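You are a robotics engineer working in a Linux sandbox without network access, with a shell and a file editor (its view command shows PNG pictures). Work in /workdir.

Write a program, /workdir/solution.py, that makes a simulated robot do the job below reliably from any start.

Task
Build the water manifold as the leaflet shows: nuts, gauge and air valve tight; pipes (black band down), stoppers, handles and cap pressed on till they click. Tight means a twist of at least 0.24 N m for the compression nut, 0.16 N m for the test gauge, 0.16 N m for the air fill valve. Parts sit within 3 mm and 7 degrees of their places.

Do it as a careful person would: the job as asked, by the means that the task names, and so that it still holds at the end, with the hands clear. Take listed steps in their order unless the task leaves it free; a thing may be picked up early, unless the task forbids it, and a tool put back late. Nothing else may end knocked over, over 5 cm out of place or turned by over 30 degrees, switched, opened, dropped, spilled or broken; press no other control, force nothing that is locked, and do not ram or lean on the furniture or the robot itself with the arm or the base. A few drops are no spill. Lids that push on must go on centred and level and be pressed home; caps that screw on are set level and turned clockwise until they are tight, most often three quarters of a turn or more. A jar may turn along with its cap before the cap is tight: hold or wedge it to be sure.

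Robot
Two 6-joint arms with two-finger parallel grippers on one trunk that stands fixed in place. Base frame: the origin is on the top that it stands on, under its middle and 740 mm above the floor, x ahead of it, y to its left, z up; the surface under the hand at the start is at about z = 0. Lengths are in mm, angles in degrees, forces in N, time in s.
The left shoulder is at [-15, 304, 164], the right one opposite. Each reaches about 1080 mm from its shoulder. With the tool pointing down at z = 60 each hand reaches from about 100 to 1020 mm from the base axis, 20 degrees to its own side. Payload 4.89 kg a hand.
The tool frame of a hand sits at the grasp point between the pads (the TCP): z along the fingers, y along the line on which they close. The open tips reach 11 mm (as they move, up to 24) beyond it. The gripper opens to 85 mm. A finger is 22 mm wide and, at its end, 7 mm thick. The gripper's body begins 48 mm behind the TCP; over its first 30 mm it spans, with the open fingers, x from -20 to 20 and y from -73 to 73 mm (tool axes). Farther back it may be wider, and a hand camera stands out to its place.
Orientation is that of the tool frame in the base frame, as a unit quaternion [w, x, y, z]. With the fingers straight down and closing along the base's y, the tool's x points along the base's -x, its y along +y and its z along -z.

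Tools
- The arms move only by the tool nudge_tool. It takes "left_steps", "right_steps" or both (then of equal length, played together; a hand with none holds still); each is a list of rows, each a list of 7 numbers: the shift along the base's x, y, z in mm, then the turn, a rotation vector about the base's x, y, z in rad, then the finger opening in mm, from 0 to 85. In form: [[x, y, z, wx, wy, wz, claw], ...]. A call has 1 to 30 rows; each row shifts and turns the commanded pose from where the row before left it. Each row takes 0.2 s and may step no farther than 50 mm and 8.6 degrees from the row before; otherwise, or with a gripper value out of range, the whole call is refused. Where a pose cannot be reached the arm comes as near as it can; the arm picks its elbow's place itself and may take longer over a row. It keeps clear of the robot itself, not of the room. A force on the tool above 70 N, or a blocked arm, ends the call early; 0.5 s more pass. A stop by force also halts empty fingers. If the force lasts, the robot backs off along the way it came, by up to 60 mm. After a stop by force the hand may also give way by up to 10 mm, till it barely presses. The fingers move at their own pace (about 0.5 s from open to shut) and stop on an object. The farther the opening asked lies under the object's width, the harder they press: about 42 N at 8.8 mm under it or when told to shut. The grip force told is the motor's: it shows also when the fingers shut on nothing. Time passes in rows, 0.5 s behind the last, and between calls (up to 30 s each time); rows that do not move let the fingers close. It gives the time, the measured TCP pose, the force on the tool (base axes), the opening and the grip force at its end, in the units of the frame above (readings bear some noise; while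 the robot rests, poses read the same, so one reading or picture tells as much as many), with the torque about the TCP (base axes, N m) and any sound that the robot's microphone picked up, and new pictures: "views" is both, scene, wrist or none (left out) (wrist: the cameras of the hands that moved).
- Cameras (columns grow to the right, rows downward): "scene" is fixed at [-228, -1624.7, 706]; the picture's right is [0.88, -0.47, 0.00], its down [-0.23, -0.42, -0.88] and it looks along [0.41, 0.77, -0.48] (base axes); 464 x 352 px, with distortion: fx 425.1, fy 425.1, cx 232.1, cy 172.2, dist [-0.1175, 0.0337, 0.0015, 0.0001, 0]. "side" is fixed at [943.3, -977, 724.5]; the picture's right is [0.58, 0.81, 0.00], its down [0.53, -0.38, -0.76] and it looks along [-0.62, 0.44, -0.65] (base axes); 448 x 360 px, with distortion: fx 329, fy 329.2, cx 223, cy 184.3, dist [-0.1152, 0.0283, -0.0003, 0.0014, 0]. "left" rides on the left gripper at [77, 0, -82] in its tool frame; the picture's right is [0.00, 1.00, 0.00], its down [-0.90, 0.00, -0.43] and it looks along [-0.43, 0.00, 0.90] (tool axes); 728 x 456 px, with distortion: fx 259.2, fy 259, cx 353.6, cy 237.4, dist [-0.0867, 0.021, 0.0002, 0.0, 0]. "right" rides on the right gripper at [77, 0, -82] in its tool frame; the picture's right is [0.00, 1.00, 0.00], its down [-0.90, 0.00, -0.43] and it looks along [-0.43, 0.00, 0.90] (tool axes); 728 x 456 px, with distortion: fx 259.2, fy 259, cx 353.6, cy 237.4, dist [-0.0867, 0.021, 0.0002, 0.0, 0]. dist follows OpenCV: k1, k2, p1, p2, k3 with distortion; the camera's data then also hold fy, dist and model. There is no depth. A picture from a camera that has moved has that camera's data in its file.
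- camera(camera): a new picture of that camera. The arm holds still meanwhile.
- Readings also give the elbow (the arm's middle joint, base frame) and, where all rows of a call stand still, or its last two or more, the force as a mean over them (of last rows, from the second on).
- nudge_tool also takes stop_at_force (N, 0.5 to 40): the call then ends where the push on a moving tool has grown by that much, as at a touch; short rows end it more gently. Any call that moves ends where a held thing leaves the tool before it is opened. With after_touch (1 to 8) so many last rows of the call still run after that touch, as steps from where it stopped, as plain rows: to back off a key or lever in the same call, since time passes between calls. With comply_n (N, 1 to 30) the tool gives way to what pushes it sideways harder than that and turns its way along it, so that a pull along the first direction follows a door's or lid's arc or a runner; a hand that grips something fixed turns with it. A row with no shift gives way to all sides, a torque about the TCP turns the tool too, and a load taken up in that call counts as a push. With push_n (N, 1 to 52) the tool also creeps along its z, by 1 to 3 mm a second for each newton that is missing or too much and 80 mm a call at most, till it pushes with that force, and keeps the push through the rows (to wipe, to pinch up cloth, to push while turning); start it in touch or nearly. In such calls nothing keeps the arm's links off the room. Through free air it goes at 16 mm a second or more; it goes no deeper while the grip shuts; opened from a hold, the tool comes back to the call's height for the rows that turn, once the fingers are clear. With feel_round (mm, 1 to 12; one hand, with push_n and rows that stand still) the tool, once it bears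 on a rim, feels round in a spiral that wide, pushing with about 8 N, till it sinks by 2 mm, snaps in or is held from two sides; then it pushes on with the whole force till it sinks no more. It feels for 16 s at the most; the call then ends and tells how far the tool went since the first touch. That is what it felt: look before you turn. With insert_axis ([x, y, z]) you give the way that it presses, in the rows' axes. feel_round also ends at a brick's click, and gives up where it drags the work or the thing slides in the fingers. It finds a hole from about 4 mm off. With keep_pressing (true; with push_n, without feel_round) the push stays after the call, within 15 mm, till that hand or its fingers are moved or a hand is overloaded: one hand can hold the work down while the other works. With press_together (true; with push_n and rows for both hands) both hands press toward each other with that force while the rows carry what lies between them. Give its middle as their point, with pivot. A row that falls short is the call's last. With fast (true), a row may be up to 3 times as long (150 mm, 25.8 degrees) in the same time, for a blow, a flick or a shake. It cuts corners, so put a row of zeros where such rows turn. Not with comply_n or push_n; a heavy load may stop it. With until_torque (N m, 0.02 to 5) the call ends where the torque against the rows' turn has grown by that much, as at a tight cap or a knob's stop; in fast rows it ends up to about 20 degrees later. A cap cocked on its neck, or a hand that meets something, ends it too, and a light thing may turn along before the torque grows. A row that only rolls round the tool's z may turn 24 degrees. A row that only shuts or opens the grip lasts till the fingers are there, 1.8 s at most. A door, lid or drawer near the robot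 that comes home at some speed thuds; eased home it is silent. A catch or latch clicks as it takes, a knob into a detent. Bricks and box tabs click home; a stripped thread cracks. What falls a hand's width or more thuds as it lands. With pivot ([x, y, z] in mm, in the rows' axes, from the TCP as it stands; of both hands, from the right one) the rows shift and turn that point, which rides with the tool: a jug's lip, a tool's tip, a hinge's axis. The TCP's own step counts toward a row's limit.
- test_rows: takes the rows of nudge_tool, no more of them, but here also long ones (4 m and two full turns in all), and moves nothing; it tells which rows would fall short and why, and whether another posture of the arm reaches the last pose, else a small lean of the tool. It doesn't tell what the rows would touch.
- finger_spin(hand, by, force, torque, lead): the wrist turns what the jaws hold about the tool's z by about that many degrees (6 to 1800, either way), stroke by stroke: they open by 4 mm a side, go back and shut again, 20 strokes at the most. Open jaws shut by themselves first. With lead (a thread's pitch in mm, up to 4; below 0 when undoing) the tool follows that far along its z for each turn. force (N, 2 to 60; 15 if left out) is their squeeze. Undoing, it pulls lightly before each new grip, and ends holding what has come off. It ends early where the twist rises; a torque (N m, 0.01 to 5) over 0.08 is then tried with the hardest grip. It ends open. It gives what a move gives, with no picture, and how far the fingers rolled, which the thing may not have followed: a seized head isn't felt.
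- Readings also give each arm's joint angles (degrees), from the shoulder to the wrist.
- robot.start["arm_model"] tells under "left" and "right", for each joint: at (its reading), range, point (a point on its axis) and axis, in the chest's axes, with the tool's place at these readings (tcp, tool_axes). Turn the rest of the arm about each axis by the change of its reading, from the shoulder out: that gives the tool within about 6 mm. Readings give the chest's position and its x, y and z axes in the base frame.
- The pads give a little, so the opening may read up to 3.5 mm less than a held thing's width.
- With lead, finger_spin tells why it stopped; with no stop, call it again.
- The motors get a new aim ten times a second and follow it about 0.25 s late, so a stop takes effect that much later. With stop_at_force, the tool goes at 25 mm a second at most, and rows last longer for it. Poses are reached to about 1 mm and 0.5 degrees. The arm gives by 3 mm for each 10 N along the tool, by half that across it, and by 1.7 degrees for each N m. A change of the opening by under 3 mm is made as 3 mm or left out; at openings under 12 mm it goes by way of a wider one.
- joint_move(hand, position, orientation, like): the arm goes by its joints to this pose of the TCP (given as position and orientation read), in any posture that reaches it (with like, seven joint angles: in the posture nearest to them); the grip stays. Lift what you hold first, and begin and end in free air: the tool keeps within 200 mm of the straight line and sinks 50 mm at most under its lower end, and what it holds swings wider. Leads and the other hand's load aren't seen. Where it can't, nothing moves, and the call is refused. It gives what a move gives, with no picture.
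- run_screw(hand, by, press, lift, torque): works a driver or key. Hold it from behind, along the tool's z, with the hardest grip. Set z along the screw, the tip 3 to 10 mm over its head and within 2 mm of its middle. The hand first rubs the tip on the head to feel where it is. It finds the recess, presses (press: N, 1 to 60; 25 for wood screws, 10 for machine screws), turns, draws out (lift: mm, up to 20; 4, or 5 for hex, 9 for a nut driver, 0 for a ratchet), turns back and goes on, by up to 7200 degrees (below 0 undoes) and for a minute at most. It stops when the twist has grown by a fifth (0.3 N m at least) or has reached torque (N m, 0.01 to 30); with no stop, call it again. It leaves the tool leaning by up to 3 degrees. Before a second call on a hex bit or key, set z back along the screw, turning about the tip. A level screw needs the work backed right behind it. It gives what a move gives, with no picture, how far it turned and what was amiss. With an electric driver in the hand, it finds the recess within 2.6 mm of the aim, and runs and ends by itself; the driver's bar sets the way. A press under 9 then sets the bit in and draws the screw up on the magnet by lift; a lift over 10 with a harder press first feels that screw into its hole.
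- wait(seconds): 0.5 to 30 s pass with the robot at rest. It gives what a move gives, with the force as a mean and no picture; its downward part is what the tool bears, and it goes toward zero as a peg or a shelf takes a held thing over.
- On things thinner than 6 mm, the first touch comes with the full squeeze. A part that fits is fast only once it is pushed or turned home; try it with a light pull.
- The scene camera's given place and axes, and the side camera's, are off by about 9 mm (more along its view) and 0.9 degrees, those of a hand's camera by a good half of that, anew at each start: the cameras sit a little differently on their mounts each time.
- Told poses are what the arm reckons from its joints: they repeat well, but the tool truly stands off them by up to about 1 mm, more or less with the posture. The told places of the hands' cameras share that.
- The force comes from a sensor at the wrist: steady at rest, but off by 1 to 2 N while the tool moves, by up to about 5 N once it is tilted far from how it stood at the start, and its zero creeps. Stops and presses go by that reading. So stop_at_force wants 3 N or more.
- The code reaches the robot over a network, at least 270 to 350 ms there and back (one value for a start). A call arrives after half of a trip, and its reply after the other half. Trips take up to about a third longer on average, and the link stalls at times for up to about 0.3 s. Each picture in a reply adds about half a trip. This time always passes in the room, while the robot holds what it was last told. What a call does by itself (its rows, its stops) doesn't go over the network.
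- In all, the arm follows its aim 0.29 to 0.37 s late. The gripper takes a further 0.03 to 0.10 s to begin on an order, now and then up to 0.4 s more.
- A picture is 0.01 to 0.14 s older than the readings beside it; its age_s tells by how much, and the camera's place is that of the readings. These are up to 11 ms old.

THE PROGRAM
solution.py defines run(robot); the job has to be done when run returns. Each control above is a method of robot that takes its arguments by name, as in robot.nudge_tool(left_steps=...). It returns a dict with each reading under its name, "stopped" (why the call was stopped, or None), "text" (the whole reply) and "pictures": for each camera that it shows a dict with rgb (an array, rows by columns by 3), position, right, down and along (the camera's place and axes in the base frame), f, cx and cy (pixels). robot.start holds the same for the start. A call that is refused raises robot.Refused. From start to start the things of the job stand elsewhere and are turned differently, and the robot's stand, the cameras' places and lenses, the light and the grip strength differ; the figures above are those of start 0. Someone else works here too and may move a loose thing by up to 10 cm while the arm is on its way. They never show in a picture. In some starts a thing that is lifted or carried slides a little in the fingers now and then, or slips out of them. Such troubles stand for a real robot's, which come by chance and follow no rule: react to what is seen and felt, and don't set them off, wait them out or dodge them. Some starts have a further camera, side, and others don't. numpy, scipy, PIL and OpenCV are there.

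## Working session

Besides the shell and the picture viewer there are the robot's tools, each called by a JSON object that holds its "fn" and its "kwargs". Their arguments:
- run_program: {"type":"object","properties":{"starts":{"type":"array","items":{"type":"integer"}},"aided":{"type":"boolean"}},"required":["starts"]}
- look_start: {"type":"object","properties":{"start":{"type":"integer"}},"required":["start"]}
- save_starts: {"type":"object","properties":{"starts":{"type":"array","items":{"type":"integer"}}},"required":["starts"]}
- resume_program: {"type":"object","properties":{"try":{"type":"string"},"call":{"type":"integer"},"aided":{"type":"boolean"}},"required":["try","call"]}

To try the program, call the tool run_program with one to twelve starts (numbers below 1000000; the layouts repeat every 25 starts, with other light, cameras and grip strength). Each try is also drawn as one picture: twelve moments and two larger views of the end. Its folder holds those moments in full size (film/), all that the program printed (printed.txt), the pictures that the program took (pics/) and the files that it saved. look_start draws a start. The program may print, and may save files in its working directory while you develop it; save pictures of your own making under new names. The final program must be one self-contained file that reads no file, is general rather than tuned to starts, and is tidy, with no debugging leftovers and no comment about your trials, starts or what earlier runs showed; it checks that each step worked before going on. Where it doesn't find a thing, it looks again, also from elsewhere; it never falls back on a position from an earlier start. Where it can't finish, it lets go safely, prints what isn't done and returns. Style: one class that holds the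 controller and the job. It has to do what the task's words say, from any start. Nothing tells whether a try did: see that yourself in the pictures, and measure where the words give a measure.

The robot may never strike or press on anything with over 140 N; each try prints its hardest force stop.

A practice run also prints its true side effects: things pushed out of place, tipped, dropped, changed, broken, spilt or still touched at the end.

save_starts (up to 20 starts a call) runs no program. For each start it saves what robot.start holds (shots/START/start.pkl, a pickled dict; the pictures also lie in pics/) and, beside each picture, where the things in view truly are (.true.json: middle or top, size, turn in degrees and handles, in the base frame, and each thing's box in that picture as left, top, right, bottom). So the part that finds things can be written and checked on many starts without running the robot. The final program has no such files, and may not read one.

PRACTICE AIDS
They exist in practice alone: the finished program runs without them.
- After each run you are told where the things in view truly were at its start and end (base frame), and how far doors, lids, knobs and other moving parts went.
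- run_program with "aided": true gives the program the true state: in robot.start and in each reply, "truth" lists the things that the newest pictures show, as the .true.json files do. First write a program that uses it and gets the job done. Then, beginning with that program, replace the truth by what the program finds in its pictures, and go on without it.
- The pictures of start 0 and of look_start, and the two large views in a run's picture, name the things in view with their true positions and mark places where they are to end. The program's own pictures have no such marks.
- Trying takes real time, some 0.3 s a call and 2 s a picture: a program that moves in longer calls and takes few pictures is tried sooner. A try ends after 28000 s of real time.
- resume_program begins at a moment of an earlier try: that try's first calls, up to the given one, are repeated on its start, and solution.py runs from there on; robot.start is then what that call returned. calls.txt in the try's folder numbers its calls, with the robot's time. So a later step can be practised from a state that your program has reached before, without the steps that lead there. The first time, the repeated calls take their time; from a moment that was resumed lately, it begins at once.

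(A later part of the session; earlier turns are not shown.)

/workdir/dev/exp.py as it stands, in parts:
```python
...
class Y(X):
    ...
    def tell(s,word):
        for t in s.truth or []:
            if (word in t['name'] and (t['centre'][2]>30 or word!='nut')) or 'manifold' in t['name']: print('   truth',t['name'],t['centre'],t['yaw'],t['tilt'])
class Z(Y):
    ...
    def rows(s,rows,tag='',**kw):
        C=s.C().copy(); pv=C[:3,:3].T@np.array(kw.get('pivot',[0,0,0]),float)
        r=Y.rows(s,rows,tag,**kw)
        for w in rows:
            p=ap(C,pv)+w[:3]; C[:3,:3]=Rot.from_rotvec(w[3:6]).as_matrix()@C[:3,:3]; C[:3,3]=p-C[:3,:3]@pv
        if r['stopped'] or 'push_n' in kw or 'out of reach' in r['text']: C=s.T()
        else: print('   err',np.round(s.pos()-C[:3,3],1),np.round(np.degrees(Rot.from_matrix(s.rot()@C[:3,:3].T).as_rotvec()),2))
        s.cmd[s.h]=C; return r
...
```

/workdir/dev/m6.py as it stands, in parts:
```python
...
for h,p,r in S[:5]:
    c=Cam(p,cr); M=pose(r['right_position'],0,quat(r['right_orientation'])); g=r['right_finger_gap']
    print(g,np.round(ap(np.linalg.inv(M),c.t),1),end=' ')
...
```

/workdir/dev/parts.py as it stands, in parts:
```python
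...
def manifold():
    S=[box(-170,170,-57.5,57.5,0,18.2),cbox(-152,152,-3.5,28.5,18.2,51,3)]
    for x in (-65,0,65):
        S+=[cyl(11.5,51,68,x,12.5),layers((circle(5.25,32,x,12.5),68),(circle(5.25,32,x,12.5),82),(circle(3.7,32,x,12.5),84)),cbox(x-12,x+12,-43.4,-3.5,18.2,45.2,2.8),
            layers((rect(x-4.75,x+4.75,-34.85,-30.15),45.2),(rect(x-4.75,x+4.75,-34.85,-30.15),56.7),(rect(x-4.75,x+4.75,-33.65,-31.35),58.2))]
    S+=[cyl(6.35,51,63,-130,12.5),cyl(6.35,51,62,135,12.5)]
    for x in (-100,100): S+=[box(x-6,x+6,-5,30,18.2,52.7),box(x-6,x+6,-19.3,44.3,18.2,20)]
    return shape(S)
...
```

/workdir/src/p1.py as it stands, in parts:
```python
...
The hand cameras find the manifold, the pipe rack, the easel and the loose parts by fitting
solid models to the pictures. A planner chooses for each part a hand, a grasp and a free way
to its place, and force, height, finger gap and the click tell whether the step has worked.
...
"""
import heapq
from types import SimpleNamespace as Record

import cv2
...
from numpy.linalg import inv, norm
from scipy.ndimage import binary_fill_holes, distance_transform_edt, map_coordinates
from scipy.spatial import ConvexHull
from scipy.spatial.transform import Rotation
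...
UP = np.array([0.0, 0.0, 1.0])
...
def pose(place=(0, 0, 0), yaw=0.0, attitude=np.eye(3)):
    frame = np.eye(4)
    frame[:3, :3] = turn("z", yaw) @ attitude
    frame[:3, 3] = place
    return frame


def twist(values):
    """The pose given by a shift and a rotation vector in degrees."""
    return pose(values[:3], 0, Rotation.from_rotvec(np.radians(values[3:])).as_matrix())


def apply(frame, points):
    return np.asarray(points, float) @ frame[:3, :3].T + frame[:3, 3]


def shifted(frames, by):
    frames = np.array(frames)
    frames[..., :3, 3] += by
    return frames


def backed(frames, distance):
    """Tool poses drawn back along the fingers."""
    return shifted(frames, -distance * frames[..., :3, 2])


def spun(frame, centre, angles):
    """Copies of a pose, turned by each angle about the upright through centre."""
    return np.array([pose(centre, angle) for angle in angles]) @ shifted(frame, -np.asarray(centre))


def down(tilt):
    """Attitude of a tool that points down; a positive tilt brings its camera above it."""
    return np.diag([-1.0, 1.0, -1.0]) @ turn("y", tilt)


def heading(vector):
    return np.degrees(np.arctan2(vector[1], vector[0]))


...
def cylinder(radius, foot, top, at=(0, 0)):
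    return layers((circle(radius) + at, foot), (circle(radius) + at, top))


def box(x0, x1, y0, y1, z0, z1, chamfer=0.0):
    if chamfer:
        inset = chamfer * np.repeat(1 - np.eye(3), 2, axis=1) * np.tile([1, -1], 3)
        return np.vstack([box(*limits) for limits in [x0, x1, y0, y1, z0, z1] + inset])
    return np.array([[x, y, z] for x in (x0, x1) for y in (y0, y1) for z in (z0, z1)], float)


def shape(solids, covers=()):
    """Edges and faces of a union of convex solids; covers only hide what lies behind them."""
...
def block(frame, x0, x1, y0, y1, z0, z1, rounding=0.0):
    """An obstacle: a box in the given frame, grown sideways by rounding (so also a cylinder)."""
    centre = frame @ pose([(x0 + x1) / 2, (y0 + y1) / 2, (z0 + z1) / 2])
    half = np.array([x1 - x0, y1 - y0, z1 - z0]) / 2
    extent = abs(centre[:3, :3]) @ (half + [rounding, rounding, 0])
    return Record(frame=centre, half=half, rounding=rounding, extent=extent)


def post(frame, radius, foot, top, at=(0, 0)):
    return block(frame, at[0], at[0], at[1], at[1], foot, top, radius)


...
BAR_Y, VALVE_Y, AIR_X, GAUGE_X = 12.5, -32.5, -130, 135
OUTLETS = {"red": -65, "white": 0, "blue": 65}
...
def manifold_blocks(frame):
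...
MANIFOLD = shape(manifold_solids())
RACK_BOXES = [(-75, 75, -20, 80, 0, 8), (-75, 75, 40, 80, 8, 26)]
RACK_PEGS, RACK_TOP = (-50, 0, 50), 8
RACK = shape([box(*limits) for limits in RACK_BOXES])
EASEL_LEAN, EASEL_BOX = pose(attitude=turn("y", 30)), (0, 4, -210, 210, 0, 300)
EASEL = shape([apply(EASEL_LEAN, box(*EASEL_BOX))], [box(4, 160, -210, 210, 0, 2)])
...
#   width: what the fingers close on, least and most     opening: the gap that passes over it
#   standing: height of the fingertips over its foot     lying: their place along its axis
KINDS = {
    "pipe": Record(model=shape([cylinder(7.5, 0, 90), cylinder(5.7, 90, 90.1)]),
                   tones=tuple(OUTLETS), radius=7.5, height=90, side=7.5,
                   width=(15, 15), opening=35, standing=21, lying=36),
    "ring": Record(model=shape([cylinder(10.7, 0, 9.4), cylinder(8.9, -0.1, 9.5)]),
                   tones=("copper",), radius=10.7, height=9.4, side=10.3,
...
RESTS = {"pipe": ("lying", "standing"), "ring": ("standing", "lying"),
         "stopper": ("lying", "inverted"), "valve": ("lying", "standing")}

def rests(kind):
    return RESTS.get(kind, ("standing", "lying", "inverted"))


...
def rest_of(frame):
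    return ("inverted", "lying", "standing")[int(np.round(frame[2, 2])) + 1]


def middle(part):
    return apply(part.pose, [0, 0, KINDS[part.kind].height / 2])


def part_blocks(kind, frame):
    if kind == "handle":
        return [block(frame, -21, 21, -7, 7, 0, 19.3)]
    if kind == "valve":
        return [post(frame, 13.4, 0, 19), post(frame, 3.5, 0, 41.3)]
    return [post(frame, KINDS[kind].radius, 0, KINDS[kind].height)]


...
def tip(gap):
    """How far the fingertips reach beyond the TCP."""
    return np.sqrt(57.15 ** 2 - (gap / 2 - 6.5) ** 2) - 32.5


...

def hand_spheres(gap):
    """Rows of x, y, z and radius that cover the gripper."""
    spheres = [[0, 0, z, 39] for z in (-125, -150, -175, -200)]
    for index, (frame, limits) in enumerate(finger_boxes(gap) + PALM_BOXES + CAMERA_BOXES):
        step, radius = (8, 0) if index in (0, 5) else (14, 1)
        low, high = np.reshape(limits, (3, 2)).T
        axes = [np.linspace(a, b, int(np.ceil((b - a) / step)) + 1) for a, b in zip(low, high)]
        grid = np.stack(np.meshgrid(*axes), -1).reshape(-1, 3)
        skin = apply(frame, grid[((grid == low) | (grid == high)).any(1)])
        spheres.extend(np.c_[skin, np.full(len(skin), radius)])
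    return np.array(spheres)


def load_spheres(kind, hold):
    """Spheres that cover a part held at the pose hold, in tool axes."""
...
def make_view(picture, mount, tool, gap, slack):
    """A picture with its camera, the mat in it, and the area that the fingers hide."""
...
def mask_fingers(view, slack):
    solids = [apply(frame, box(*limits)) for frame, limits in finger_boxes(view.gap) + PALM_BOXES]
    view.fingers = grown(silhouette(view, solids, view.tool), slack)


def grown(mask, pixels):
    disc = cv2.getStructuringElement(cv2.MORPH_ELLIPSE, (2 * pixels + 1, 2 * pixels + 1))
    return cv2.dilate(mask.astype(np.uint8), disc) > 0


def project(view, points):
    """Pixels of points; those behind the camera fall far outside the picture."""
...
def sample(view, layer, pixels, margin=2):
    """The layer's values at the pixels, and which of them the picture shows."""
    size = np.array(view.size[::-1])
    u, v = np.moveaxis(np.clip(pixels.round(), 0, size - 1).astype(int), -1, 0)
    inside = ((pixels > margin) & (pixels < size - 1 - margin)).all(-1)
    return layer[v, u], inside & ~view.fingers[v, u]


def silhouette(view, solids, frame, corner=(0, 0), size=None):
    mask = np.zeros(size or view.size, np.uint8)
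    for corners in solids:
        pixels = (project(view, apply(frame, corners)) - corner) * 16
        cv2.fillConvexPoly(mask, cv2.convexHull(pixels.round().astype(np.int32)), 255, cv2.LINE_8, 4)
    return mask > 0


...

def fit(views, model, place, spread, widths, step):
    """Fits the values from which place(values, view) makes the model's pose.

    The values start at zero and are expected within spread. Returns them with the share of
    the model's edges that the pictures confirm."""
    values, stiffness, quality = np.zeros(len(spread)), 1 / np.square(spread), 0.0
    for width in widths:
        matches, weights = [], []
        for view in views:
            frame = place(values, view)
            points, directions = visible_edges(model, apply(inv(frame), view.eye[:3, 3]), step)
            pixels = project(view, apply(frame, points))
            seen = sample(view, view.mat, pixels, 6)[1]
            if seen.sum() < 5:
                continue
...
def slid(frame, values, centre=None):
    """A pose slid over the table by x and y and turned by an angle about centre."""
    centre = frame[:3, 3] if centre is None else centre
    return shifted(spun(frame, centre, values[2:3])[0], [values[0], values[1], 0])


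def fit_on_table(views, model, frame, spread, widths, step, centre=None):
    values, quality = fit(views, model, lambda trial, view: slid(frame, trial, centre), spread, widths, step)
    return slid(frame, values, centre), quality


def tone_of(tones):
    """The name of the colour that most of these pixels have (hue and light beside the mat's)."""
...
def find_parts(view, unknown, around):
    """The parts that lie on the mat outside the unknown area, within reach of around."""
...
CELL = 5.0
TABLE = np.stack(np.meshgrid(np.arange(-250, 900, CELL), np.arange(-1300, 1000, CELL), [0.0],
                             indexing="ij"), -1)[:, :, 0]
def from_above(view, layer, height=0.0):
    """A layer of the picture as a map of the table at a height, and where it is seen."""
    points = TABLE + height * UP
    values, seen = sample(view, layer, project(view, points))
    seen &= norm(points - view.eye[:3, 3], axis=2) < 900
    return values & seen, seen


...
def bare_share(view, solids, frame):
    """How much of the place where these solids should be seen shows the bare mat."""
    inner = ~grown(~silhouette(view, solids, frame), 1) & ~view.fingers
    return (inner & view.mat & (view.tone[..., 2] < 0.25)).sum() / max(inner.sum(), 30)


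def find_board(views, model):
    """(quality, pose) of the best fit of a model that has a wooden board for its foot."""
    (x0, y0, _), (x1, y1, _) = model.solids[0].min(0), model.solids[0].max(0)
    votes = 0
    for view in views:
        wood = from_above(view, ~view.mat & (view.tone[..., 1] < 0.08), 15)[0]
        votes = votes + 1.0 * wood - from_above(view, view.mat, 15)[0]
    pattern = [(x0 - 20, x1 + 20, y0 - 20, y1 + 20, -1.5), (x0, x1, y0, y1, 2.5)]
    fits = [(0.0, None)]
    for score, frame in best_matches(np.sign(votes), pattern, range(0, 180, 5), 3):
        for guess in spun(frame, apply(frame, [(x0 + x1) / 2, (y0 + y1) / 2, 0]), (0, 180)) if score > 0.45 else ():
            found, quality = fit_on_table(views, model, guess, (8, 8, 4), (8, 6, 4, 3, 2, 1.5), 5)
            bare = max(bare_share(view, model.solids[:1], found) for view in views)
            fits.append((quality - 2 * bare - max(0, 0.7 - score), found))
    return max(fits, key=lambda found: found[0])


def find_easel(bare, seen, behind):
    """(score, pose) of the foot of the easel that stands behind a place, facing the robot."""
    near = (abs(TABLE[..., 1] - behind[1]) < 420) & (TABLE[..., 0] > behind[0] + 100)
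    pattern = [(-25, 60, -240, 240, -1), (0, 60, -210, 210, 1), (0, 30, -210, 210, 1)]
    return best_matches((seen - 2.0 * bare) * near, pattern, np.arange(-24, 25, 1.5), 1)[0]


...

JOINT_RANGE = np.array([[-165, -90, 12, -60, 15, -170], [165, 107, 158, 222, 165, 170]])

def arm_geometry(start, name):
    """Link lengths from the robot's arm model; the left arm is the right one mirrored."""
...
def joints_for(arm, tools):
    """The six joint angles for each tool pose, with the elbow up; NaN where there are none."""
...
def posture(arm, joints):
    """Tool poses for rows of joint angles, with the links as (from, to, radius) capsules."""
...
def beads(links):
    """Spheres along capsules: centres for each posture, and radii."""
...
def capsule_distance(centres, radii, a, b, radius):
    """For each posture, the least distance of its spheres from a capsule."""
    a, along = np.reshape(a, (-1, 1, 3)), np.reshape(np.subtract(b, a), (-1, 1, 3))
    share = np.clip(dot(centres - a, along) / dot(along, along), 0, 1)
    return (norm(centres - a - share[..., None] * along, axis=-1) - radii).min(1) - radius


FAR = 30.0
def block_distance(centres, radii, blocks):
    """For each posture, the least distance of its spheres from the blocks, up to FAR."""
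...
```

```bash
cd /workdir/src; python3 - <<'E'
s=open('p1.py').read()
s=s.replace("import heapq\n","import heapq\nfrom functools import lru_cache\n")
s=s.replace("from scipy.ndimage import binary_fill_holes, distance_transform_edt, map_coordinates\n","from scipy.ndimage import binary_fill_holes, binary_opening, distance_transform_edt\nfrom scipy.optimize import least_squares\n")
s=s.replace('def hand_spheres(gap):\n    """Rows of x, y, z and radius that cover the gripper."""','@lru_cache(maxsize=None)\ndef hand_spheres(gap):\n    """Rows of x, y, z and radius that cover the gripper; the pads\' have no radius."""')
s=s.replace("def fit(views, model, place, spread, widths, step):","def fit(views, model, place, spread, widths, step, start=None):")
s=s.replace("The values start at zero and are expected within spread. Returns them with the share of\n    the model's edges that the pictures confirm.","The values are expected within spread of zero. Returns them with the share of the model's\n    edges that the pictures confirm.")
s=s.replace("    values, stiffness, quality = np.zeros(len(spread)), 1 / np.square(spread), 0.0\n","    values = np.zeros(len(spread)) if start is None else start\n    stiffness, quality = 1 / np.square(spread), 0.0\n")
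s=s.replace('''    """A pose slid over the table by x and y and turned by an angle about centre."""''','''    """A pose shifted by x and y, turned by an angle about centre, and perhaps raised."""''')
s=s.replace("[values[0], values[1], 0])\n","[values[0], values[1], sum(values[3:])])\n")
s=s.replace("    return slid(frame, values, centre), quality","    return slid(frame, values[:3], centre), quality")
s=s.replace("guess, (8, 8, 4), (8, 6, 4, 3, 2, 1.5), 5)","guess, (8, 8, 4, 4), (8, 6, 4, 3, 2, 1.5), 5)")
s=s.replace("[165, 107, 158, 222, 165, 170]","[165, 107, 157, 222, 165, 170]")
open('p1.py','w').write(s)
E
cat > p2.py <<'E'


def carried(tools, spheres):
    """Centres and radii of spheres that ride with the tool, for each of its poses."""
    return spheres[:, :3] @ tools[:, :3, :3].transpose(0, 2, 1) + tools[:, None, :3, 3], spheres[:, 3]


def joined(*groups):
    return np.concatenate([group[0] for group in groups], 1), np.concatenate([group[1] for group in groups])


def apart(a, b):
    """Distance and angle between poses."""
    trace = np.sum(a[..., :3, :3] * b[..., :3, :3], (-1, -2))
    return norm(a[..., :3, 3] - b[..., :3, 3], axis=-1), np.degrees(np.arccos(np.clip((trace - 1) / 2, -1, 1)))


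def foot_blocks(arm):
    frame = pose(arm.base * [1, 1, 0])
    return [post(frame, 75, 0, 90), post(frame, 62, 0, 226)]


MAST_POLE = ([-5, 0, 80], [-150, 0, 700], 25)
MAST_FOOT = [post(pose(), 50, 0, 105), block(pose(), -90, 72, -25, 25, 72, 108)]
PARKED = np.array([[-140.0, -15, 95, 80, 90, 0]])
STEP, STEP_ANGLE = 48.0, 8.4
SNUG, ROOMY = 2.5, 15.0


# ---------------------------------------------------------------- grasps and places

def pinch(centre, height, tilt, width):
    """The tool pose that takes what stands at centre, with its lowest corner at height."""
    low = -1.0 if tilt >= 0 else 1.0
    upright = 1 - abs(tilt) / 45
    corner = np.array([centre[0] - low * 11 * upright * abs(upright), centre[1], height])
    return pose(corner - down(tilt) @ [low * 11, 0, tip(width)], 0, down(tilt))


def grasps(part):
    """Groups of tool poses that all hold the part alike, each with its cost."""
    spec, rest, groups = KINDS[part.kind], rest_of(part.pose), []
    if rest == "lying":
        centre, height = apply(part.pose, spec.lying * UP), max(1.8, spec.side - 10)
        yaw = heading(part.pose[:, 2])
        ways = [([yaw], spec.width, centre), ([yaw + 180], spec.width, centre)]
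        if spec.height < 42:
            ways += [([yaw - 90, yaw + 90], (spec.height, spec.height), middle(part))]
    else:
        centre, yaw = middle(part), heading(part.pose[:, 0])
        height = part.pose[2, 3] + spec.standing if rest == "standing" else max(1.8, spec.height - 20)
        ways = [(np.arange(0, 360, 15), spec.width, centre)]
        if part.kind == "handle":
            ways = [([yaw - 90, yaw + 90], spec.width, centre), ([yaw, yaw + 180], (14, 14), centre)]
    for yaws, width, centre in ways:
        for tilt in (0, 20, -20, 35, -35, 45, -45, 55, -55):
            tools = spun(pinch(centre, height, tilt, width[0]), centre, yaws)
            proper = width == spec.width
            groups.append(Record(tools=tools, width=width, proper=proper,
                                 opening=spec.opening if proper else round(width[1] + 14),
                                 cost=abs(tilt) / 18 + max(0, -tilt) / 60 + (0 if proper else 3)))
    return groups


def tilt_for(hold):
    """The tilt of the tool at which the held part is upright."""
    return np.degrees(np.arctan2(hold[0, 2], -hold[2, 2]))


def make_site(kind, tone, x, y, entry, seat):
    """A place on the manifold: the part's foot meets it at entry and is led down to seat."""
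    return Record(kind=kind, tone=tone, x=x, y=y, entry=entry, seat=seat, part=None,
                  name=f"{tone} {kind}" if tone else kind)


# For a thread: how far the part rests under its entry and how much further it goes, the height
# of the fingertips over its foot, the tilts to try, the longest stroke and the last twist (N m).
THREADS = {
    "nut": Record(loose=65, travel=6, tips=3, tilts=(28, 35, 45, 52, -35, -45), stroke=135, torque=0.75),
    "valve": Record(loose=59, travel=3, tips=3, tilts=(0, 20, -20, 35, -35, 45, -45), stroke=180, torque=0.55),
    "gauge": Record(loose=59, travel=3, tips=24, tilts=(0, 20, -20, 35, -35, 45, -45), stroke=180, torque=0.55),
}


def job_sites():
    """The places in the order of the leaflet; the middle outlet comes first, while it has room."""
    outlets = sorted(OUTLETS.items(), key=lambda outlet: abs(outlet[1]))
    rounds = [("pipe", BAR_Y, 84, 68), ("ring", BAR_Y, 158, 88), ("nut", BAR_Y, 158, 82),
              ("stopper", BAR_Y, 158, 144), ("handle", VALVE_Y, 58.2, 50.5)]
    sites = [make_site(kind, tone, x, y, entry, seat) for kind, y, entry, seat in rounds for tone, x in outlets]
    return sites + [make_site("valve", None, AIR_X, BAR_Y, 63, 59), make_site("cap", None, AIR_X, BAR_Y, 97.3, 88),
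                    make_site("gauge", None, GAUGE_X, BAR_Y, 62, 59)]


def suits(part, site):
    return part.kind == site.kind and (site.kind not in ("pipe", "handle") or part.tone == site.tone)


class ManifoldBuilder:
    """Moves the arms, keeps a map of the table and does the job."""

    def __init__(self, robot):
        self.robot, self.reading = robot, robot.start
        self.arms = [arm_geometry(robot.start, name) for name in ("right", "left")]
        for arm, other in zip(self.arms, self.arms[::-1]):
            arm.other, arm.command, arm.gap = other, self.measured(arm), 85
            arm.mount, arm.calibrated, arm.parked, arm.load = np.eye(4), False, False, None
            arm.shunned = []
        self.arm = self.arms[0]
        self.sites, self.loose = job_sites(), []
        self.manifold = self.rack = self.easel = None
        self.bare, self.seen = np.zeros((2, *TABLE.shape[:2]), bool)
        self.unknown = np.full(TABLE.shape[:2], -200.0)
        self.last_loss, self.searches = None, 0

    # ------------------------------------------------------------ readings and moves

    def measured(self, arm):
        w, x, y, z = self.reading[f"{arm.name}_orientation"]
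        return pose(self.reading[f"{arm.name}_position"], 0, Rotation.from_quat([x, y, z, w]).as_matrix())

    def sensed(self, what):
        return np.array(self.reading[f"{self.arm.name}_{what}"])

    def clicked(self):
        return any(sound in str(self.reading.get("heard")) for sound in ("snap", "click"))

    def play(self, rows, **options):
        rows = np.array(rows, float).tolist()
        self.reading = self.robot.nudge_tool(**{f"{self.arm.name}_steps": rows}, **options)
        self.arm.gap, self.arm.parked = round(rows[-1][6]), False
        return self.reading["stopped"]

    def follow(self, tools, gap=None, step=STEP, **options):
        """Moves in straight lines through the poses; tells whether the tool got to the last."""
        arm, rows, poses = self.arm, [], []
        gap = arm.gap if gap is None else gap
        for a, b in zip([arm.command, *tools], tools):
            rotation = Rotation.from_matrix(b[:3, :3] @ a[:3, :3].T).as_rotvec()
            count = int(max(norm(b[:3, 3] - a[:3, 3]) / step, np.degrees(norm(rotation)) / STEP_ANGLE)) + 1
            row = np.r_[(b[:3, 3] - a[:3, 3]) / count, rotation / count, gap]
            rows += [row] * count
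            poses += [pose(a[:3, 3] + k * row[:3], 0, Rotation.from_rotvec(k * row[3:6]).as_matrix() @ a[:3, :3])
                      for k in range(1, count + 1)]
        for first in range(0, len(rows), 30):
            stopped = self.play(rows[first:first + 30], **options)
            arm.command = poses[first:first + 30][-1]
            distance, angle = apart(arm.command, self.measured(arm))
            if stopped or distance > 1.2 or angle > 1:
                aim, arm.command = arm.command, self.measured(arm)
                if not stopped and "out of reach" in self.reading["text"] and (distance > 3 or angle > 2):
                    arm.shunned.append(aim)
                    return False
                if stopped:
                    return False
        return True

    def grip(self, gap):
        self.play([[0] * 6 + [gap]])

    def push(self, force, **options):
        """Presses straight down from where the tool is."""
        rows = [[0] * 6 + [self.arm.gap]] * (1 if options else 8)
        self.play(rows, push_n=force, insert_axis=[0, 0, -1], **options)
        self.arm.command = self.measured(self.arm)

    def align(self, tool):
        """Moves to a pose and takes up what is left of the error."""
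        arrived = self.follow([tool])
        if arrived and norm((self.measured(self.arm) - tool)[:2, 3]) > 0.55:
            self.arm.command = self.measured(self.arm)
            arrived = self.follow([tool])
        return arrived

    def holds(self, width):
        return width[0] - 3.6 < self.sensed("finger_gap") < width[1] + 2

    # ------------------------------------------------------------ room to move

    def mounted(self):
        return [site.part for site in self.sites if site.part]

    def obstacles(self, ignore=()):
        blocks = []
        if self.manifold is not None:
            blocks += manifold_blocks(self.manifold)
        if self.rack is not None:
            blocks += [block(self.rack, *limits) for limits in RACK_BOXES]
            blocks += [post(self.rack, 5, 0, 45, (x, 0)) for x in RACK_PEGS]
        if self.easel is not None:
            blocks += [block(self.easel @ EASEL_LEAN, -4, 30, -218, 218, 0, 305),
                       block(self.easel, 0, 170, -218, 218, 0, 4), block(self.easel, 70, 170, -218, 218, 0, 120)]
        for parts, frame in ((self.loose, np.eye(4)), (self.mounted(), self.manifold)):
            for part in parts:
                if not any(part is other for other in ignore):
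                    blocks += part_blocks(part.kind, frame @ part.pose)
        return blocks

    def clearance(self, arm, tools, gap, load=None, ignore=(), planning=True):
        """The room that arm and hand have at each tool pose; negative where it can't be taken.

        While planning, the other arm is taken to be parked."""
        tools = np.array(tools)
        flat = tools.reshape(-1, 4, 4)
        joints, room = joints_for(arm, flat), np.full(len(flat), -99.0)
        usable = ((joints > JOINT_RANGE[0]) & (joints < JOINT_RANGE[1])).all(1)
        for refused in arm.shunned:
            distance, angle = apart(flat, refused)
            usable &= (distance > 20) | (angle > 12)
        spheres = hand_spheres(gap)
        if load:
            spheres = np.vstack([spheres, load_spheres(load.part.kind, load.hold)])
        outline = np.vstack([hand_spheres(85)[:4], hand_spheres(85)[4::3]])
        others = posture(arm.other, PARKED if planning else joints_for(arm.other, arm.other.command[None]))[1]
        others.append((arm.other.base * [1, 1, 0], arm.other.base, 72))
        blocks = self.obstacles(ignore) + MAST_FOOT
        for chunk in np.array_split(np.flatnonzero(usable), usable.sum() // 60 + 1) if usable.any() else ():
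            links = posture(arm, joints[chunk])[1]
            wrist, limbs = beads(links[4:]), beads(links[1:4])
            centres, radii = joined(carried(flat[chunk], spheres), wrist, beads(links[3:4]))
            far_end = joined(carried(flat[chunk], outline), wrist)
            whole = joined(far_end, limbs)
            cells = np.clip((centres[..., :2] - TABLE[0, 0, :2]) / CELL + 0.5, 0, np.array(TABLE.shape[:2]) - 1)
            outside, height = self.unknown[cells[..., 0].astype(int), cells[..., 1].astype(int)], centres[..., 2]
            unseen = np.max([outside, (height - 100 + 1.75 * outside) / 2, height - 280], 0)
            room[chunk] = np.min([
                block_distance(centres, radii, blocks),
                (np.minimum(unseen, height + 12 * (radii == 0)) - radii).min(1),
                block_distance(*far_end, foot_blocks(arm)) - 11,
                capsule_distance(*far_end, *links[0]) - 10, capsule_distance(*far_end, *links[1]) - 22,
                capsule_distance(*whole, *MAST_POLE) - 12,
                *[capsule_distance(*whole, *link) - 35 for link in others]], 0)
        return room.reshape(tools.shape[:-2])

    def leg(self, a, b, fineness=1):
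        """Tool poses, one row apart, along a straight line between two postures."""
        tools = posture(self.arm, np.linspace(a, b, 25))[0]
        distance, angle = apart(tools[1:], tools[:-1])
        rows = np.r_[0, np.cumsum(np.maximum(distance / STEP, angle / STEP_ANGLE) + 1e-6)]
        stations = np.linspace(0, rows[-1], (int(rows[-1] * 1.04) + 1) * fineness + 1)
        return posture(self.arm, a + np.interp(stations, rows, np.linspace(0, 1, 25))[:, None] * (b - a))[0]

    def route(self, goal, gap):
        """The shortest free way over waypoints above and behind both ends, or None."""
        arm, ends = self.arm, np.array([self.arm.command, goal])
        nodes = list(ends)
        for end, joints in zip(ends, np.nan_to_num(joints_for(arm, ends))):
            for tool in (end, backed(end, 80), backed(end, 170)):
                nodes += [shifted(tool, (z - tool[2, 3]) * UP) for z in (230, 330) if z > tool[2, 3] + 30]
            nodes += [shifted(end, 60 * UP), backed(end, 80), backed(end, 170)]
            nodes += list(posture(arm, np.array([[joints[0], lift, elbow, lift + elbow, 90, joints[5]]
                                                 for lift, elbow in ((0, 97), (-8, 88), (22, 62))]))[0])
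        room = self.clearance(arm, nodes, gap, arm.load, planning=False)
        keep = [0, 1] + [k for k in range(2, len(nodes)) if room[k] > ROOMY - 5]
        joints, room = joints_for(arm, np.array(nodes)[keep]), room[keep]
        if np.isnan(joints).any():
            return None

        def free(i, j):
            tools = self.leg(joints[i], joints[j], 2)[1:]
            need = np.minimum.reduce([np.full(len(tools), ROOMY)] + [
                room[k] - 1.5 + 0.1 * apart(tools, nodes[keep[k]])[0] for k in (i, j)])
            return (self.clearance(arm, tools, gap, arm.load, planning=False) >= need).all()

        def length(i, j):
            return norm((joints[i] - joints[j]) * [1.5, 1.5, 1.2, 0.8, 1, 1]) / STEP_ANGLE

        queue, reached = [(0.0, 0.0, [0])], set()
        while queue:
            _, cost, way = heapq.heappop(queue)
            if way[-1] in reached or (len(way) > 1 and not free(*way[-2:])):
                continue
            if way[-1] == 1:
                legs = [self.leg(joints[i], joints[j]) for i, j in zip(way, way[1:])]
                return list(np.concatenate(legs)[1:])
            reached.add(way[-1])
            for k in set(range(len(joints))) - reached:
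                total = cost + length(way[-1], k) + 2
                heapq.heappush(queue, (total + 1.3 * length(k, 1), total, way + [k]))
        return None

    def travel(self, goal, gap=None):
        """Goes to a pose by a free way; the fingers narrow first and widen last."""
        arm = self.arm
        gap = arm.gap if gap is None else gap
        for _ in range(3):
            way = self.route(goal, min(gap, arm.gap))
            if way is None:
                arm.shunned.append(goal)
                return False
            if self.follow(way, min(gap, arm.gap)):
                if gap != arm.gap:
                    self.grip(gap)
                return True
            if arm.load and not self.holds(arm.load.width):
                return False
        return False

    def park(self):
        arm = self.arm
        if not arm.parked:
            if not self.travel(posture(arm, PARKED)[0][0]):
                raise RuntimeError(f"the {arm.name} arm finds no way to its resting place")
            arm.parked = True

    def use(self, arm):
        """Makes this the working arm, with the other out of its way and its camera measured."""
        if not arm.other.parked:
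            self.arm = arm.other
            self.park()
        self.arm = arm
        if not arm.calibrated and self.manifold is not None:
            self.calibrate()

    # ------------------------------------------------------------ looking

    def picture(self):
        arm = self.arm
        picture = self.robot.camera(camera=arm.name)["pictures"][arm.name]
        view = make_view(picture, arm.mount, self.measured(arm), min(float(self.sensed("finger_gap")), 85),
                         5 if arm.calibrated else 18)
        if arm.load:
            load = arm.load
            view.fingers |= grown(silhouette(view, KINDS[load.part.kind].model.solids, view.tool @ load.hold), 8)
        return view

    def look_at(self, target, distance, yaw=None, tilt=0):
        """A picture of a place from the best free pose, or None where there is none."""
        arm = self.arm
        eye_to_tool = np.array([-77, 0, 82]) - distance * np.array([-0.14, 0, 0.99])
        yaws, tilts = np.arange(0, 360, 30) + (yaw or 0), np.array([0, 10, 20, 35, -15, -30])
        tools = np.concatenate([spun(pose(target + down(lean) @ eye_to_tool, 0, down(lean)), target, yaws)
                                for lean in tilts])
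        joints = joints_for(arm, tools)
        costs = np.repeat(abs(tilts - tilt) / 10, len(yaws)) + self.effort(arm, joints)
        if yaw is not None:
            costs += np.tile(abs((yaws - yaw + 180) % 360 - 180) / 10, len(tilts))
        for k in np.argsort(costs)[:np.isfinite(costs).sum()]:
            sight = np.linspace(apply(tools[k], [77, 0, -82]), target, 12)[None]
            hidden = min(capsule_distance(sight, 0, *link)[0] for link in posture(arm, joints[k:k + 1])[1][:2]) < 20
            if not hidden and self.clearance(arm, tools[k], 85, arm.load) > ROOMY:
                if self.travel(tools[k], None if arm.load else 85):
                    return self.picture()
        return None

    def effort(self, arm, joints):
        """A cost for the way from where the arm is to each posture."""
        return np.nan_to_num(abs(joints - joints_for(arm, arm.command)).max(-1) / 120, nan=np.inf)

    def chart(self, view):
        """Enters the bare mat that a picture shows; what is neither that nor known is kept clear of."""
        bare, seen = from_above(view, view.mat)
        self.bare |= bare
        self.seen |= seen
        self.outline_unknown()

    def outline_unknown(self):
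        known = self.obstacles() + [post(pose(), 80, 0, 9)]
        known += [post(pose(arm.base * [1, 1, 0]), 110, 0, 9) for arm in self.arms]
        unknown = ~self.bare
        unknown[unknown] = block_distance(TABLE[unknown][:, None], np.zeros(1), known) >= FAR
        unknown = binary_opening(unknown, np.ones((7, 7)))
        self.unknown = CELL * (distance_transform_edt(~unknown) - distance_transform_edt(unknown))

    def manifold_model(self):
        """The manifold as it is built so far; only the pipes are sure enough to be fitted to."""
        solids, covers = list(MANIFOLD.solids), []
        for part in self.mounted():
            placed = [apply(part.pose, corners) for corners in KINDS[part.kind].model.solids]
            (solids if part.kind == "pipe" else covers).extend(placed)
        return shape(solids, covers)

    def rack_model(self):
        pipes = [apply(inv(self.rack) @ part.pose, corners) for part in self.racked()
                 for corners in KINDS["pipe"].model.solids]
        return shape(RACK.solids + pipes)

    def racked(self):
        return [part for part in self.loose if part.kind == "pipe" and part.pose[2, 3] == RACK_TOP]

    def track(self, view, model, frame):
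        """The pose of a board that was last at frame, or None if the picture doesn't tell."""
        found, quality = fit_on_table([view], model, frame, (4, 4, 2, 2), (6, 4, 3, 2, 1.5), 4)
        if quality > 0.42 and bare_share(view, model.solids[:1], found) < 0.05:
            return found
        quality, found = find_board([view], model)
        return found if quality > 0.45 else None

    def overview(self):
        """Looks over the table from high up until the manifold is found."""
        arm, views = self.arm, []
        for x, y, tilt in ((330, -290, 0), (330, -290, 22), (350, 0, 5), (350, -620, 5), (480, -200, -10)):
            if self.travel(pose([x, y * arm.mirror[1], 400], 0, down(tilt)), None if arm.load else 85):
                views.append(self.picture())
                self.chart(views[-1])
            quality, found = find_board(views, self.manifold_model()) if len(views) > 1 else (0, None)
            if quality > 0.42:
                self.manifold = found
                self.outline_unknown()
                return views
        raise RuntimeError("the manifold is nowhere to be seen")

    def place_easel(self):
        score, found = find_easel(self.bare, self.seen, self.manifold[:3, 3])
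        if score > 0.4:
            self.easel = found
            self.outline_unknown()

    def calibrate(self):
        """Finds how the hand's camera truly sits, from pictures of the manifold from all round."""
        arm, model, marks = self.arm, self.manifold_model(), box(-150, 150, -57, 57, 0, 60)
        spread = np.array([10, 10, 3, 4, 4, 4, 0.6, 0.6, 0.6])
        over = 40 + 60 * bool(self.mounted())

        def place(values, view):
            return view.told @ inv(twist(values[3:])) @ inv(view.told) @ slid(self.manifold, values[:3])

        def misses(values):
            return np.concatenate([values / spread] + [
                (apply(place(values, view), marks) - apply(frame, marks)).ravel() for view, frame in sights])

        for attempt in range(3):
            sights = []
            for x, distance, yaw, tilt in ((0, 270, 0, 20), (40, 220, 90, 0), (0, 240, 180, 0), (-40, 220, -90, 10)):
                view = self.look_at(apply(self.manifold, [x, 0, over]), distance, yaw + 20 * attempt, tilt)
                if view:
                    self.chart(view)
                    guess = find_board([view], model)[1]
                    guess = self.manifold if guess is None else guess
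                    values, quality = fit([view], model, lambda trial, _: guess @ twist(trial),
                                          (5, 5, 5, 1, 1, 1), (8, 6, 4, 3, 2, 1.5), 5)
                    if quality > 0.45:
                        sights.append((view, guess @ twist(values)))
            if len(sights) > 2:
                views = [view for view, _ in sights]
                values, quality = fit(views, model, place, spread, (4, 3, 2, 1.5, 1.5), 4,
                                      least_squares(misses, np.zeros(9)).x)
                if quality > 0.45:
                    self.manifold = slid(self.manifold, values[:3])
                    arm.mount, arm.calibrated = twist(values[3:]), True
                    return self.correct(views)
        raise RuntimeError(f"the {arm.name} camera can't be measured against the manifold")

    def correct(self, views):
        for view in views:
            view.eye = view.told @ self.arm.mount
            mask_fingers(view, 5)
        return views

    def place_rack(self, views):
        """Finds the rack, and the pipes on its pegs by their colours."""
        quality, found = find_board(views, RACK)
        if quality < 0.45:
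            return
        racked = self.racked()
        self.rack, self.loose = found, [part for part in self.loose if not any(part is pipe for pipe in racked)]
        for x in RACK_PEGS:
            frame, votes = pose(apply(found, [x, 0, RACK_TOP])), []
            for view in views:
                tones, seen = sample(view, view.tone, project(view, apply(frame, np.outer(np.arange(45, 86, 4), UP))))
                bare = sample(view, view.mat, project(view, apply(frame, np.outer(np.arange(45, 86, 4), UP))))[0]
                quality = fit_on_table([view], KINDS["pipe"].model, frame, (1, 1, 1), (2, 1.5), 2)[1]
                if seen.sum() > 6 and bare[seen].mean() < 0.3:
                    votes.append((quality, tone_of(tones[seen])))
            quality, tone = max(votes, default=(0, None))
            if quality > 0.4 and tone in OUTLETS:
                self.loose.append(Record(kind="pipe", tone=tone, pose=frame, range=np.inf, score=quality))
        self.outline_unknown()

    def move_rack(self, found):
        for part in self.racked():
            part.pose = pose([*(found @ inv(self.rack) @ part.pose)[:2, 3], RACK_TOP])
        self.rack = found

    def forget(self, part):
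        self.loose = [other for other in self.loose if other is not part]

    def notice(self, view, target=None):
        """Brings the map up to date with a picture; the target is measured anew in any case."""
        model = self.manifold_model()
        if bare_share(view, model.solids[:1], self.manifold) > 0.08:
            found = self.track(view, model, self.manifold)
            self.manifold = self.manifold if found is None else found
        if self.rack is not None and bare_share(view, RACK.solids[:1], self.rack) > 0.1:
            found = self.track(view, self.rack_model(), self.rack)
            self.move_rack(self.rack if found is None else found)
        unknown = silhouette(view, model.skins, self.manifold)
        if self.rack is not None:
            unknown |= silhouette(view, self.rack_model().skins, self.rack)
        if self.easel is not None:
            unknown |= silhouette(view, EASEL.skins, self.easel)
        for arm in self.arms:
            unknown |= silhouette(view, [cylinder(75, 0, 60)], pose(arm.base * [1, 1, 0]))
        unknown = grown(unknown, 2) | view.fingers
        hidden, racked = unknown.copy(), self.racked()
        for part in [part for part in self.loose if not any(part is pipe for pipe in racked)]:
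            drawn = silhouette(view, KINDS[part.kind].model.solids, part.pose)
            shown, distance = drawn & ~hidden, norm(middle(part) - view.eye[:3, 3])
            if shown.sum() > max(30, 0.5 * drawn.sum()) and distance < 450 and view.mat[shown].mean() > 0.8:
                self.forget(part)
                self.last_loss = middle(part)
            elif part is not target and distance > 0.8 * part.range and view.mat[shown].sum() < 0.4 * shown.sum():
                unknown |= grown(drawn, 2)
        for found in find_parts(view, unknown, self.manifold[:3, 3]):
            near = [part for part in self.loose if norm(middle(part) - middle(found)) < 14]
            if not near:
                self.loose.append(found)
            elif found.range < 1.2 * near[0].range or near[0] is target:
                vars(near[0]).update(vars(found))
        self.chart(view)

    def viewpoints(self):
        """Places to look at for a missing part: where one was lost, then all round the manifold."""
        centre = self.manifold[:3, 3]
        places = [] if self.last_loss is None else [self.last_loss * [1, 1, 0]]
        grid = [np.array([x, centre[1] + y, 0]) for x in (130, 420) for y in (-440, -220, 0, 200, 380)]
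        return places + sorted(grid, key=lambda place: norm(place - (places[0] if places else centre)))

    def search(self, satisfied, rounds):
        """Looks from one place after another, each round from another side, till it is satisfied."""
        for _ in range(rounds):
            for place in self.viewpoints():
                if satisfied():
                    return True
                view = self.look_at(place, 340, (0, 120, -120)[self.searches % 3])
                if view is None and self.searches:
                    self.use(self.arm.other)
                    view = self.look_at(place, 340)
                if view:
                    if any(site.kind == "pipe" and not site.part and not self.candidates(site) for site in self.sites):
                        self.place_rack([view])
                    self.notice(view)
            self.searches += 1
        return satisfied()

    def candidates(self, site):
        return [part for part in self.loose if suits(part, site)]

    def all_found(self):
        waiting = [site for site in self.sites if not site.part]
        return all(len(self.candidates(site)) >= sum(suits(site, other) for other in waiting) for site in waiting)

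    def survey(self):
        """Finds the manifold, the easel, the rack and all parts."""
        for self.arm in self.arms:
            self.follow([shifted(self.arm.command, max(0, 400 - self.arm.command[2, 3]) * UP)])
        self.use(self.arms[0])
        views = self.overview()
        self.place_easel()
        views = self.calibrate() + self.correct(views)
        for y in (280, -340):
            view = self.look_at(np.array([300, self.manifold[1, 3] + y, 0]), 370, 0, 10)
            if view:
                self.chart(view)
                views.append(view)
        self.place_easel()
        self.place_rack(views)
        for view in views:
            self.notice(view)
        self.search(self.all_found, 1)

    def see_manifold(self):
        """Measures the manifold from where the hand is; False if it had to go and look for it."""
        model, view = self.manifold_model(), self.picture()
        found = self.track(view, model, self.manifold)
        steep = view.eye[2, 2] < -0.65
        if found is not None and (steep or apart(found, self.manifold)[0] < 3):
            self.manifold = found if steep else self.manifold
            return True
        view = self.look_at(apply(self.manifold, [0, 0, 80]), 280)
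        found = view and self.track(view, model, self.manifold)
        if found is None:
            self.overview()
        else:
            self.manifold = found
        return False

    # ------------------------------------------------------------ planning

    def rated(self, arm, tools, paths, gap, ignore=()):
        """(cost, tool) for the tool poses whose paths are free, the best first."""
        room = self.clearance(arm, tools, gap, ignore=ignore)
        tools, room = tools[room > SNUG], room[room > SNUG]
        if len(tools):
            room = np.minimum(room, self.clearance(arm, paths(tools), gap, ignore=ignore).min(0))
        costs = np.maximum(0, 12 - room) / 3 + self.effort(arm, joints_for(arm, tools))
        return [(costs[k], tools[k]) for k in np.argsort(costs) if room[k] > SNUG]

    def standoff(self, part):
        return 90 if part.kind in ("pipe", "gauge") else 60

    def lift(self, part):
        return (60 if part.pose[2, 3] == RACK_TOP else 25) * UP

    def picks(self, arm, part, group):
        def paths(tools):
            away = [backed(tools, self.standoff(part) * share) for share in (0.25, 0.5, 1)]
            return away + [shifted(tools, self.lift(part) * share) for share in (0.5, 1)]

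        return self.rated(arm, group.tools, paths, group.opening, [part])

    def entry_poses(self, site, hold):
        """The tool poses that set the held part upright on the mouth of its place."""
        upright = pose(attitude=down(tilt_for(hold)))
        mouth = apply(self.manifold, [site.x, site.y, site.entry])
        tool = shifted(upright, mouth - (upright @ hold)[:3, 3])
        if site.kind == "handle":
            return spun(tool, mouth, heading(self.manifold[:, 0]) - heading((tool @ hold)[:, 0]) + np.array([0, 180]))
        return spun(tool, mouth, heading(self.manifold[:, 0]) + np.arange(0, 360, 15))

    def placings(self, arm, site, hold):
        tilt, depth = tilt_for(hold), site.entry - site.seat
        if abs(hold[1, 2]) > 0.1 or abs(tilt) > 58:
            return []
        own_pipe = [other.part for other in self.sites if other.x == site.x and other.kind == "pipe"]
        ignore = own_pipe if site.kind in ("ring", "nut") else ()
        heights = np.linspace(-depth, 45, 7)
        rated = self.rated(arm, self.entry_poses(site, hold), lambda tools: [shifted(tools, z * UP) for z in heights],
                           round(KINDS[site.kind].width[1] + 7), ignore)
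        return [(cost + abs(tilt) / 25 + max(0, -tilt) / 90, tool) for cost, tool in rated]

    def switching(self, arm):
        return 0 if arm is self.arm else 2.5 if arm.calibrated else 4

    def direct_plan(self, parts, site, known):
        """The best way to take one of the parts and bring it straight to its place, or None."""
        options = [(group.cost + self.switching(arm), arm, part, group)
                   for part in parts for group in grasps(part) if group.proper for arm in self.arms]
        best = None
        for cost, arm, part, group in sorted(options, key=lambda option: option[0]):
            if best and cost >= best.cost - 0.5:
                break
            hold = inv(group.tools[0]) @ part.pose
            key = (arm.name, *hold[:3, 2:].round(1).ravel())
            if key not in known:
                known[key] = self.placings(arm, site, hold)
            picks = known[key] and self.picks(arm, part, group)
            if picks and (not best or cost + picks[0][0] + known[key][0][0] < best.cost):
                best = Record(cost=cost + picks[0][0] + known[key][0][0], arm=arm, part=part, group=group,
                              tool=picks[0][1], direct=True)
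        return best

    def open_spots(self, arm, part):
        """Places on the bare mat with much room, handy for this arm."""
        free = self.bare | (self.unknown > 60)
        free[free] = block_distance(TABLE[free][:, None], np.zeros(1), self.obstacles([part]) + MAST_FOOT) > 3
        room = CELL * distance_transform_edt(free)
        reach = norm(TABLE[..., :2] - arm.base[:2], axis=2)
        merit = np.minimum(room, 100) - 0.06 * norm(TABLE - self.manifold[:3, 3], axis=2) - 0.05 * abs(reach - 500)
        merit[(room < 38) | (reach < 330) | (reach > 720) | (TABLE[..., 0] < 130)] = -np.inf
        spots = []
        while len(spots) < 5 and np.isfinite(merit.max()):
            spots.append(TABLE[np.unravel_index(merit.argmax(), merit.shape)])
            merit[norm(TABLE - spots[-1], axis=2) < 70] = -np.inf
        return spots

    def put_downs(self, arm, part, hold, opening, spots):
        """(cost, tool, pose of the part) for setting it down as it was taken or a quarter turned."""
        spec, options = KINDS[part.kind], []
        taken = part.pose @ inv(hold)
        tilt = np.degrees(np.arctan2(taken[2, 0], -taken[2, 2]))
        for lean in (tilt, tilt - 90, tilt + 90):
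            tool = pose(attitude=down(lean))
            frame = tool @ hold
            rest = rest_of(frame)
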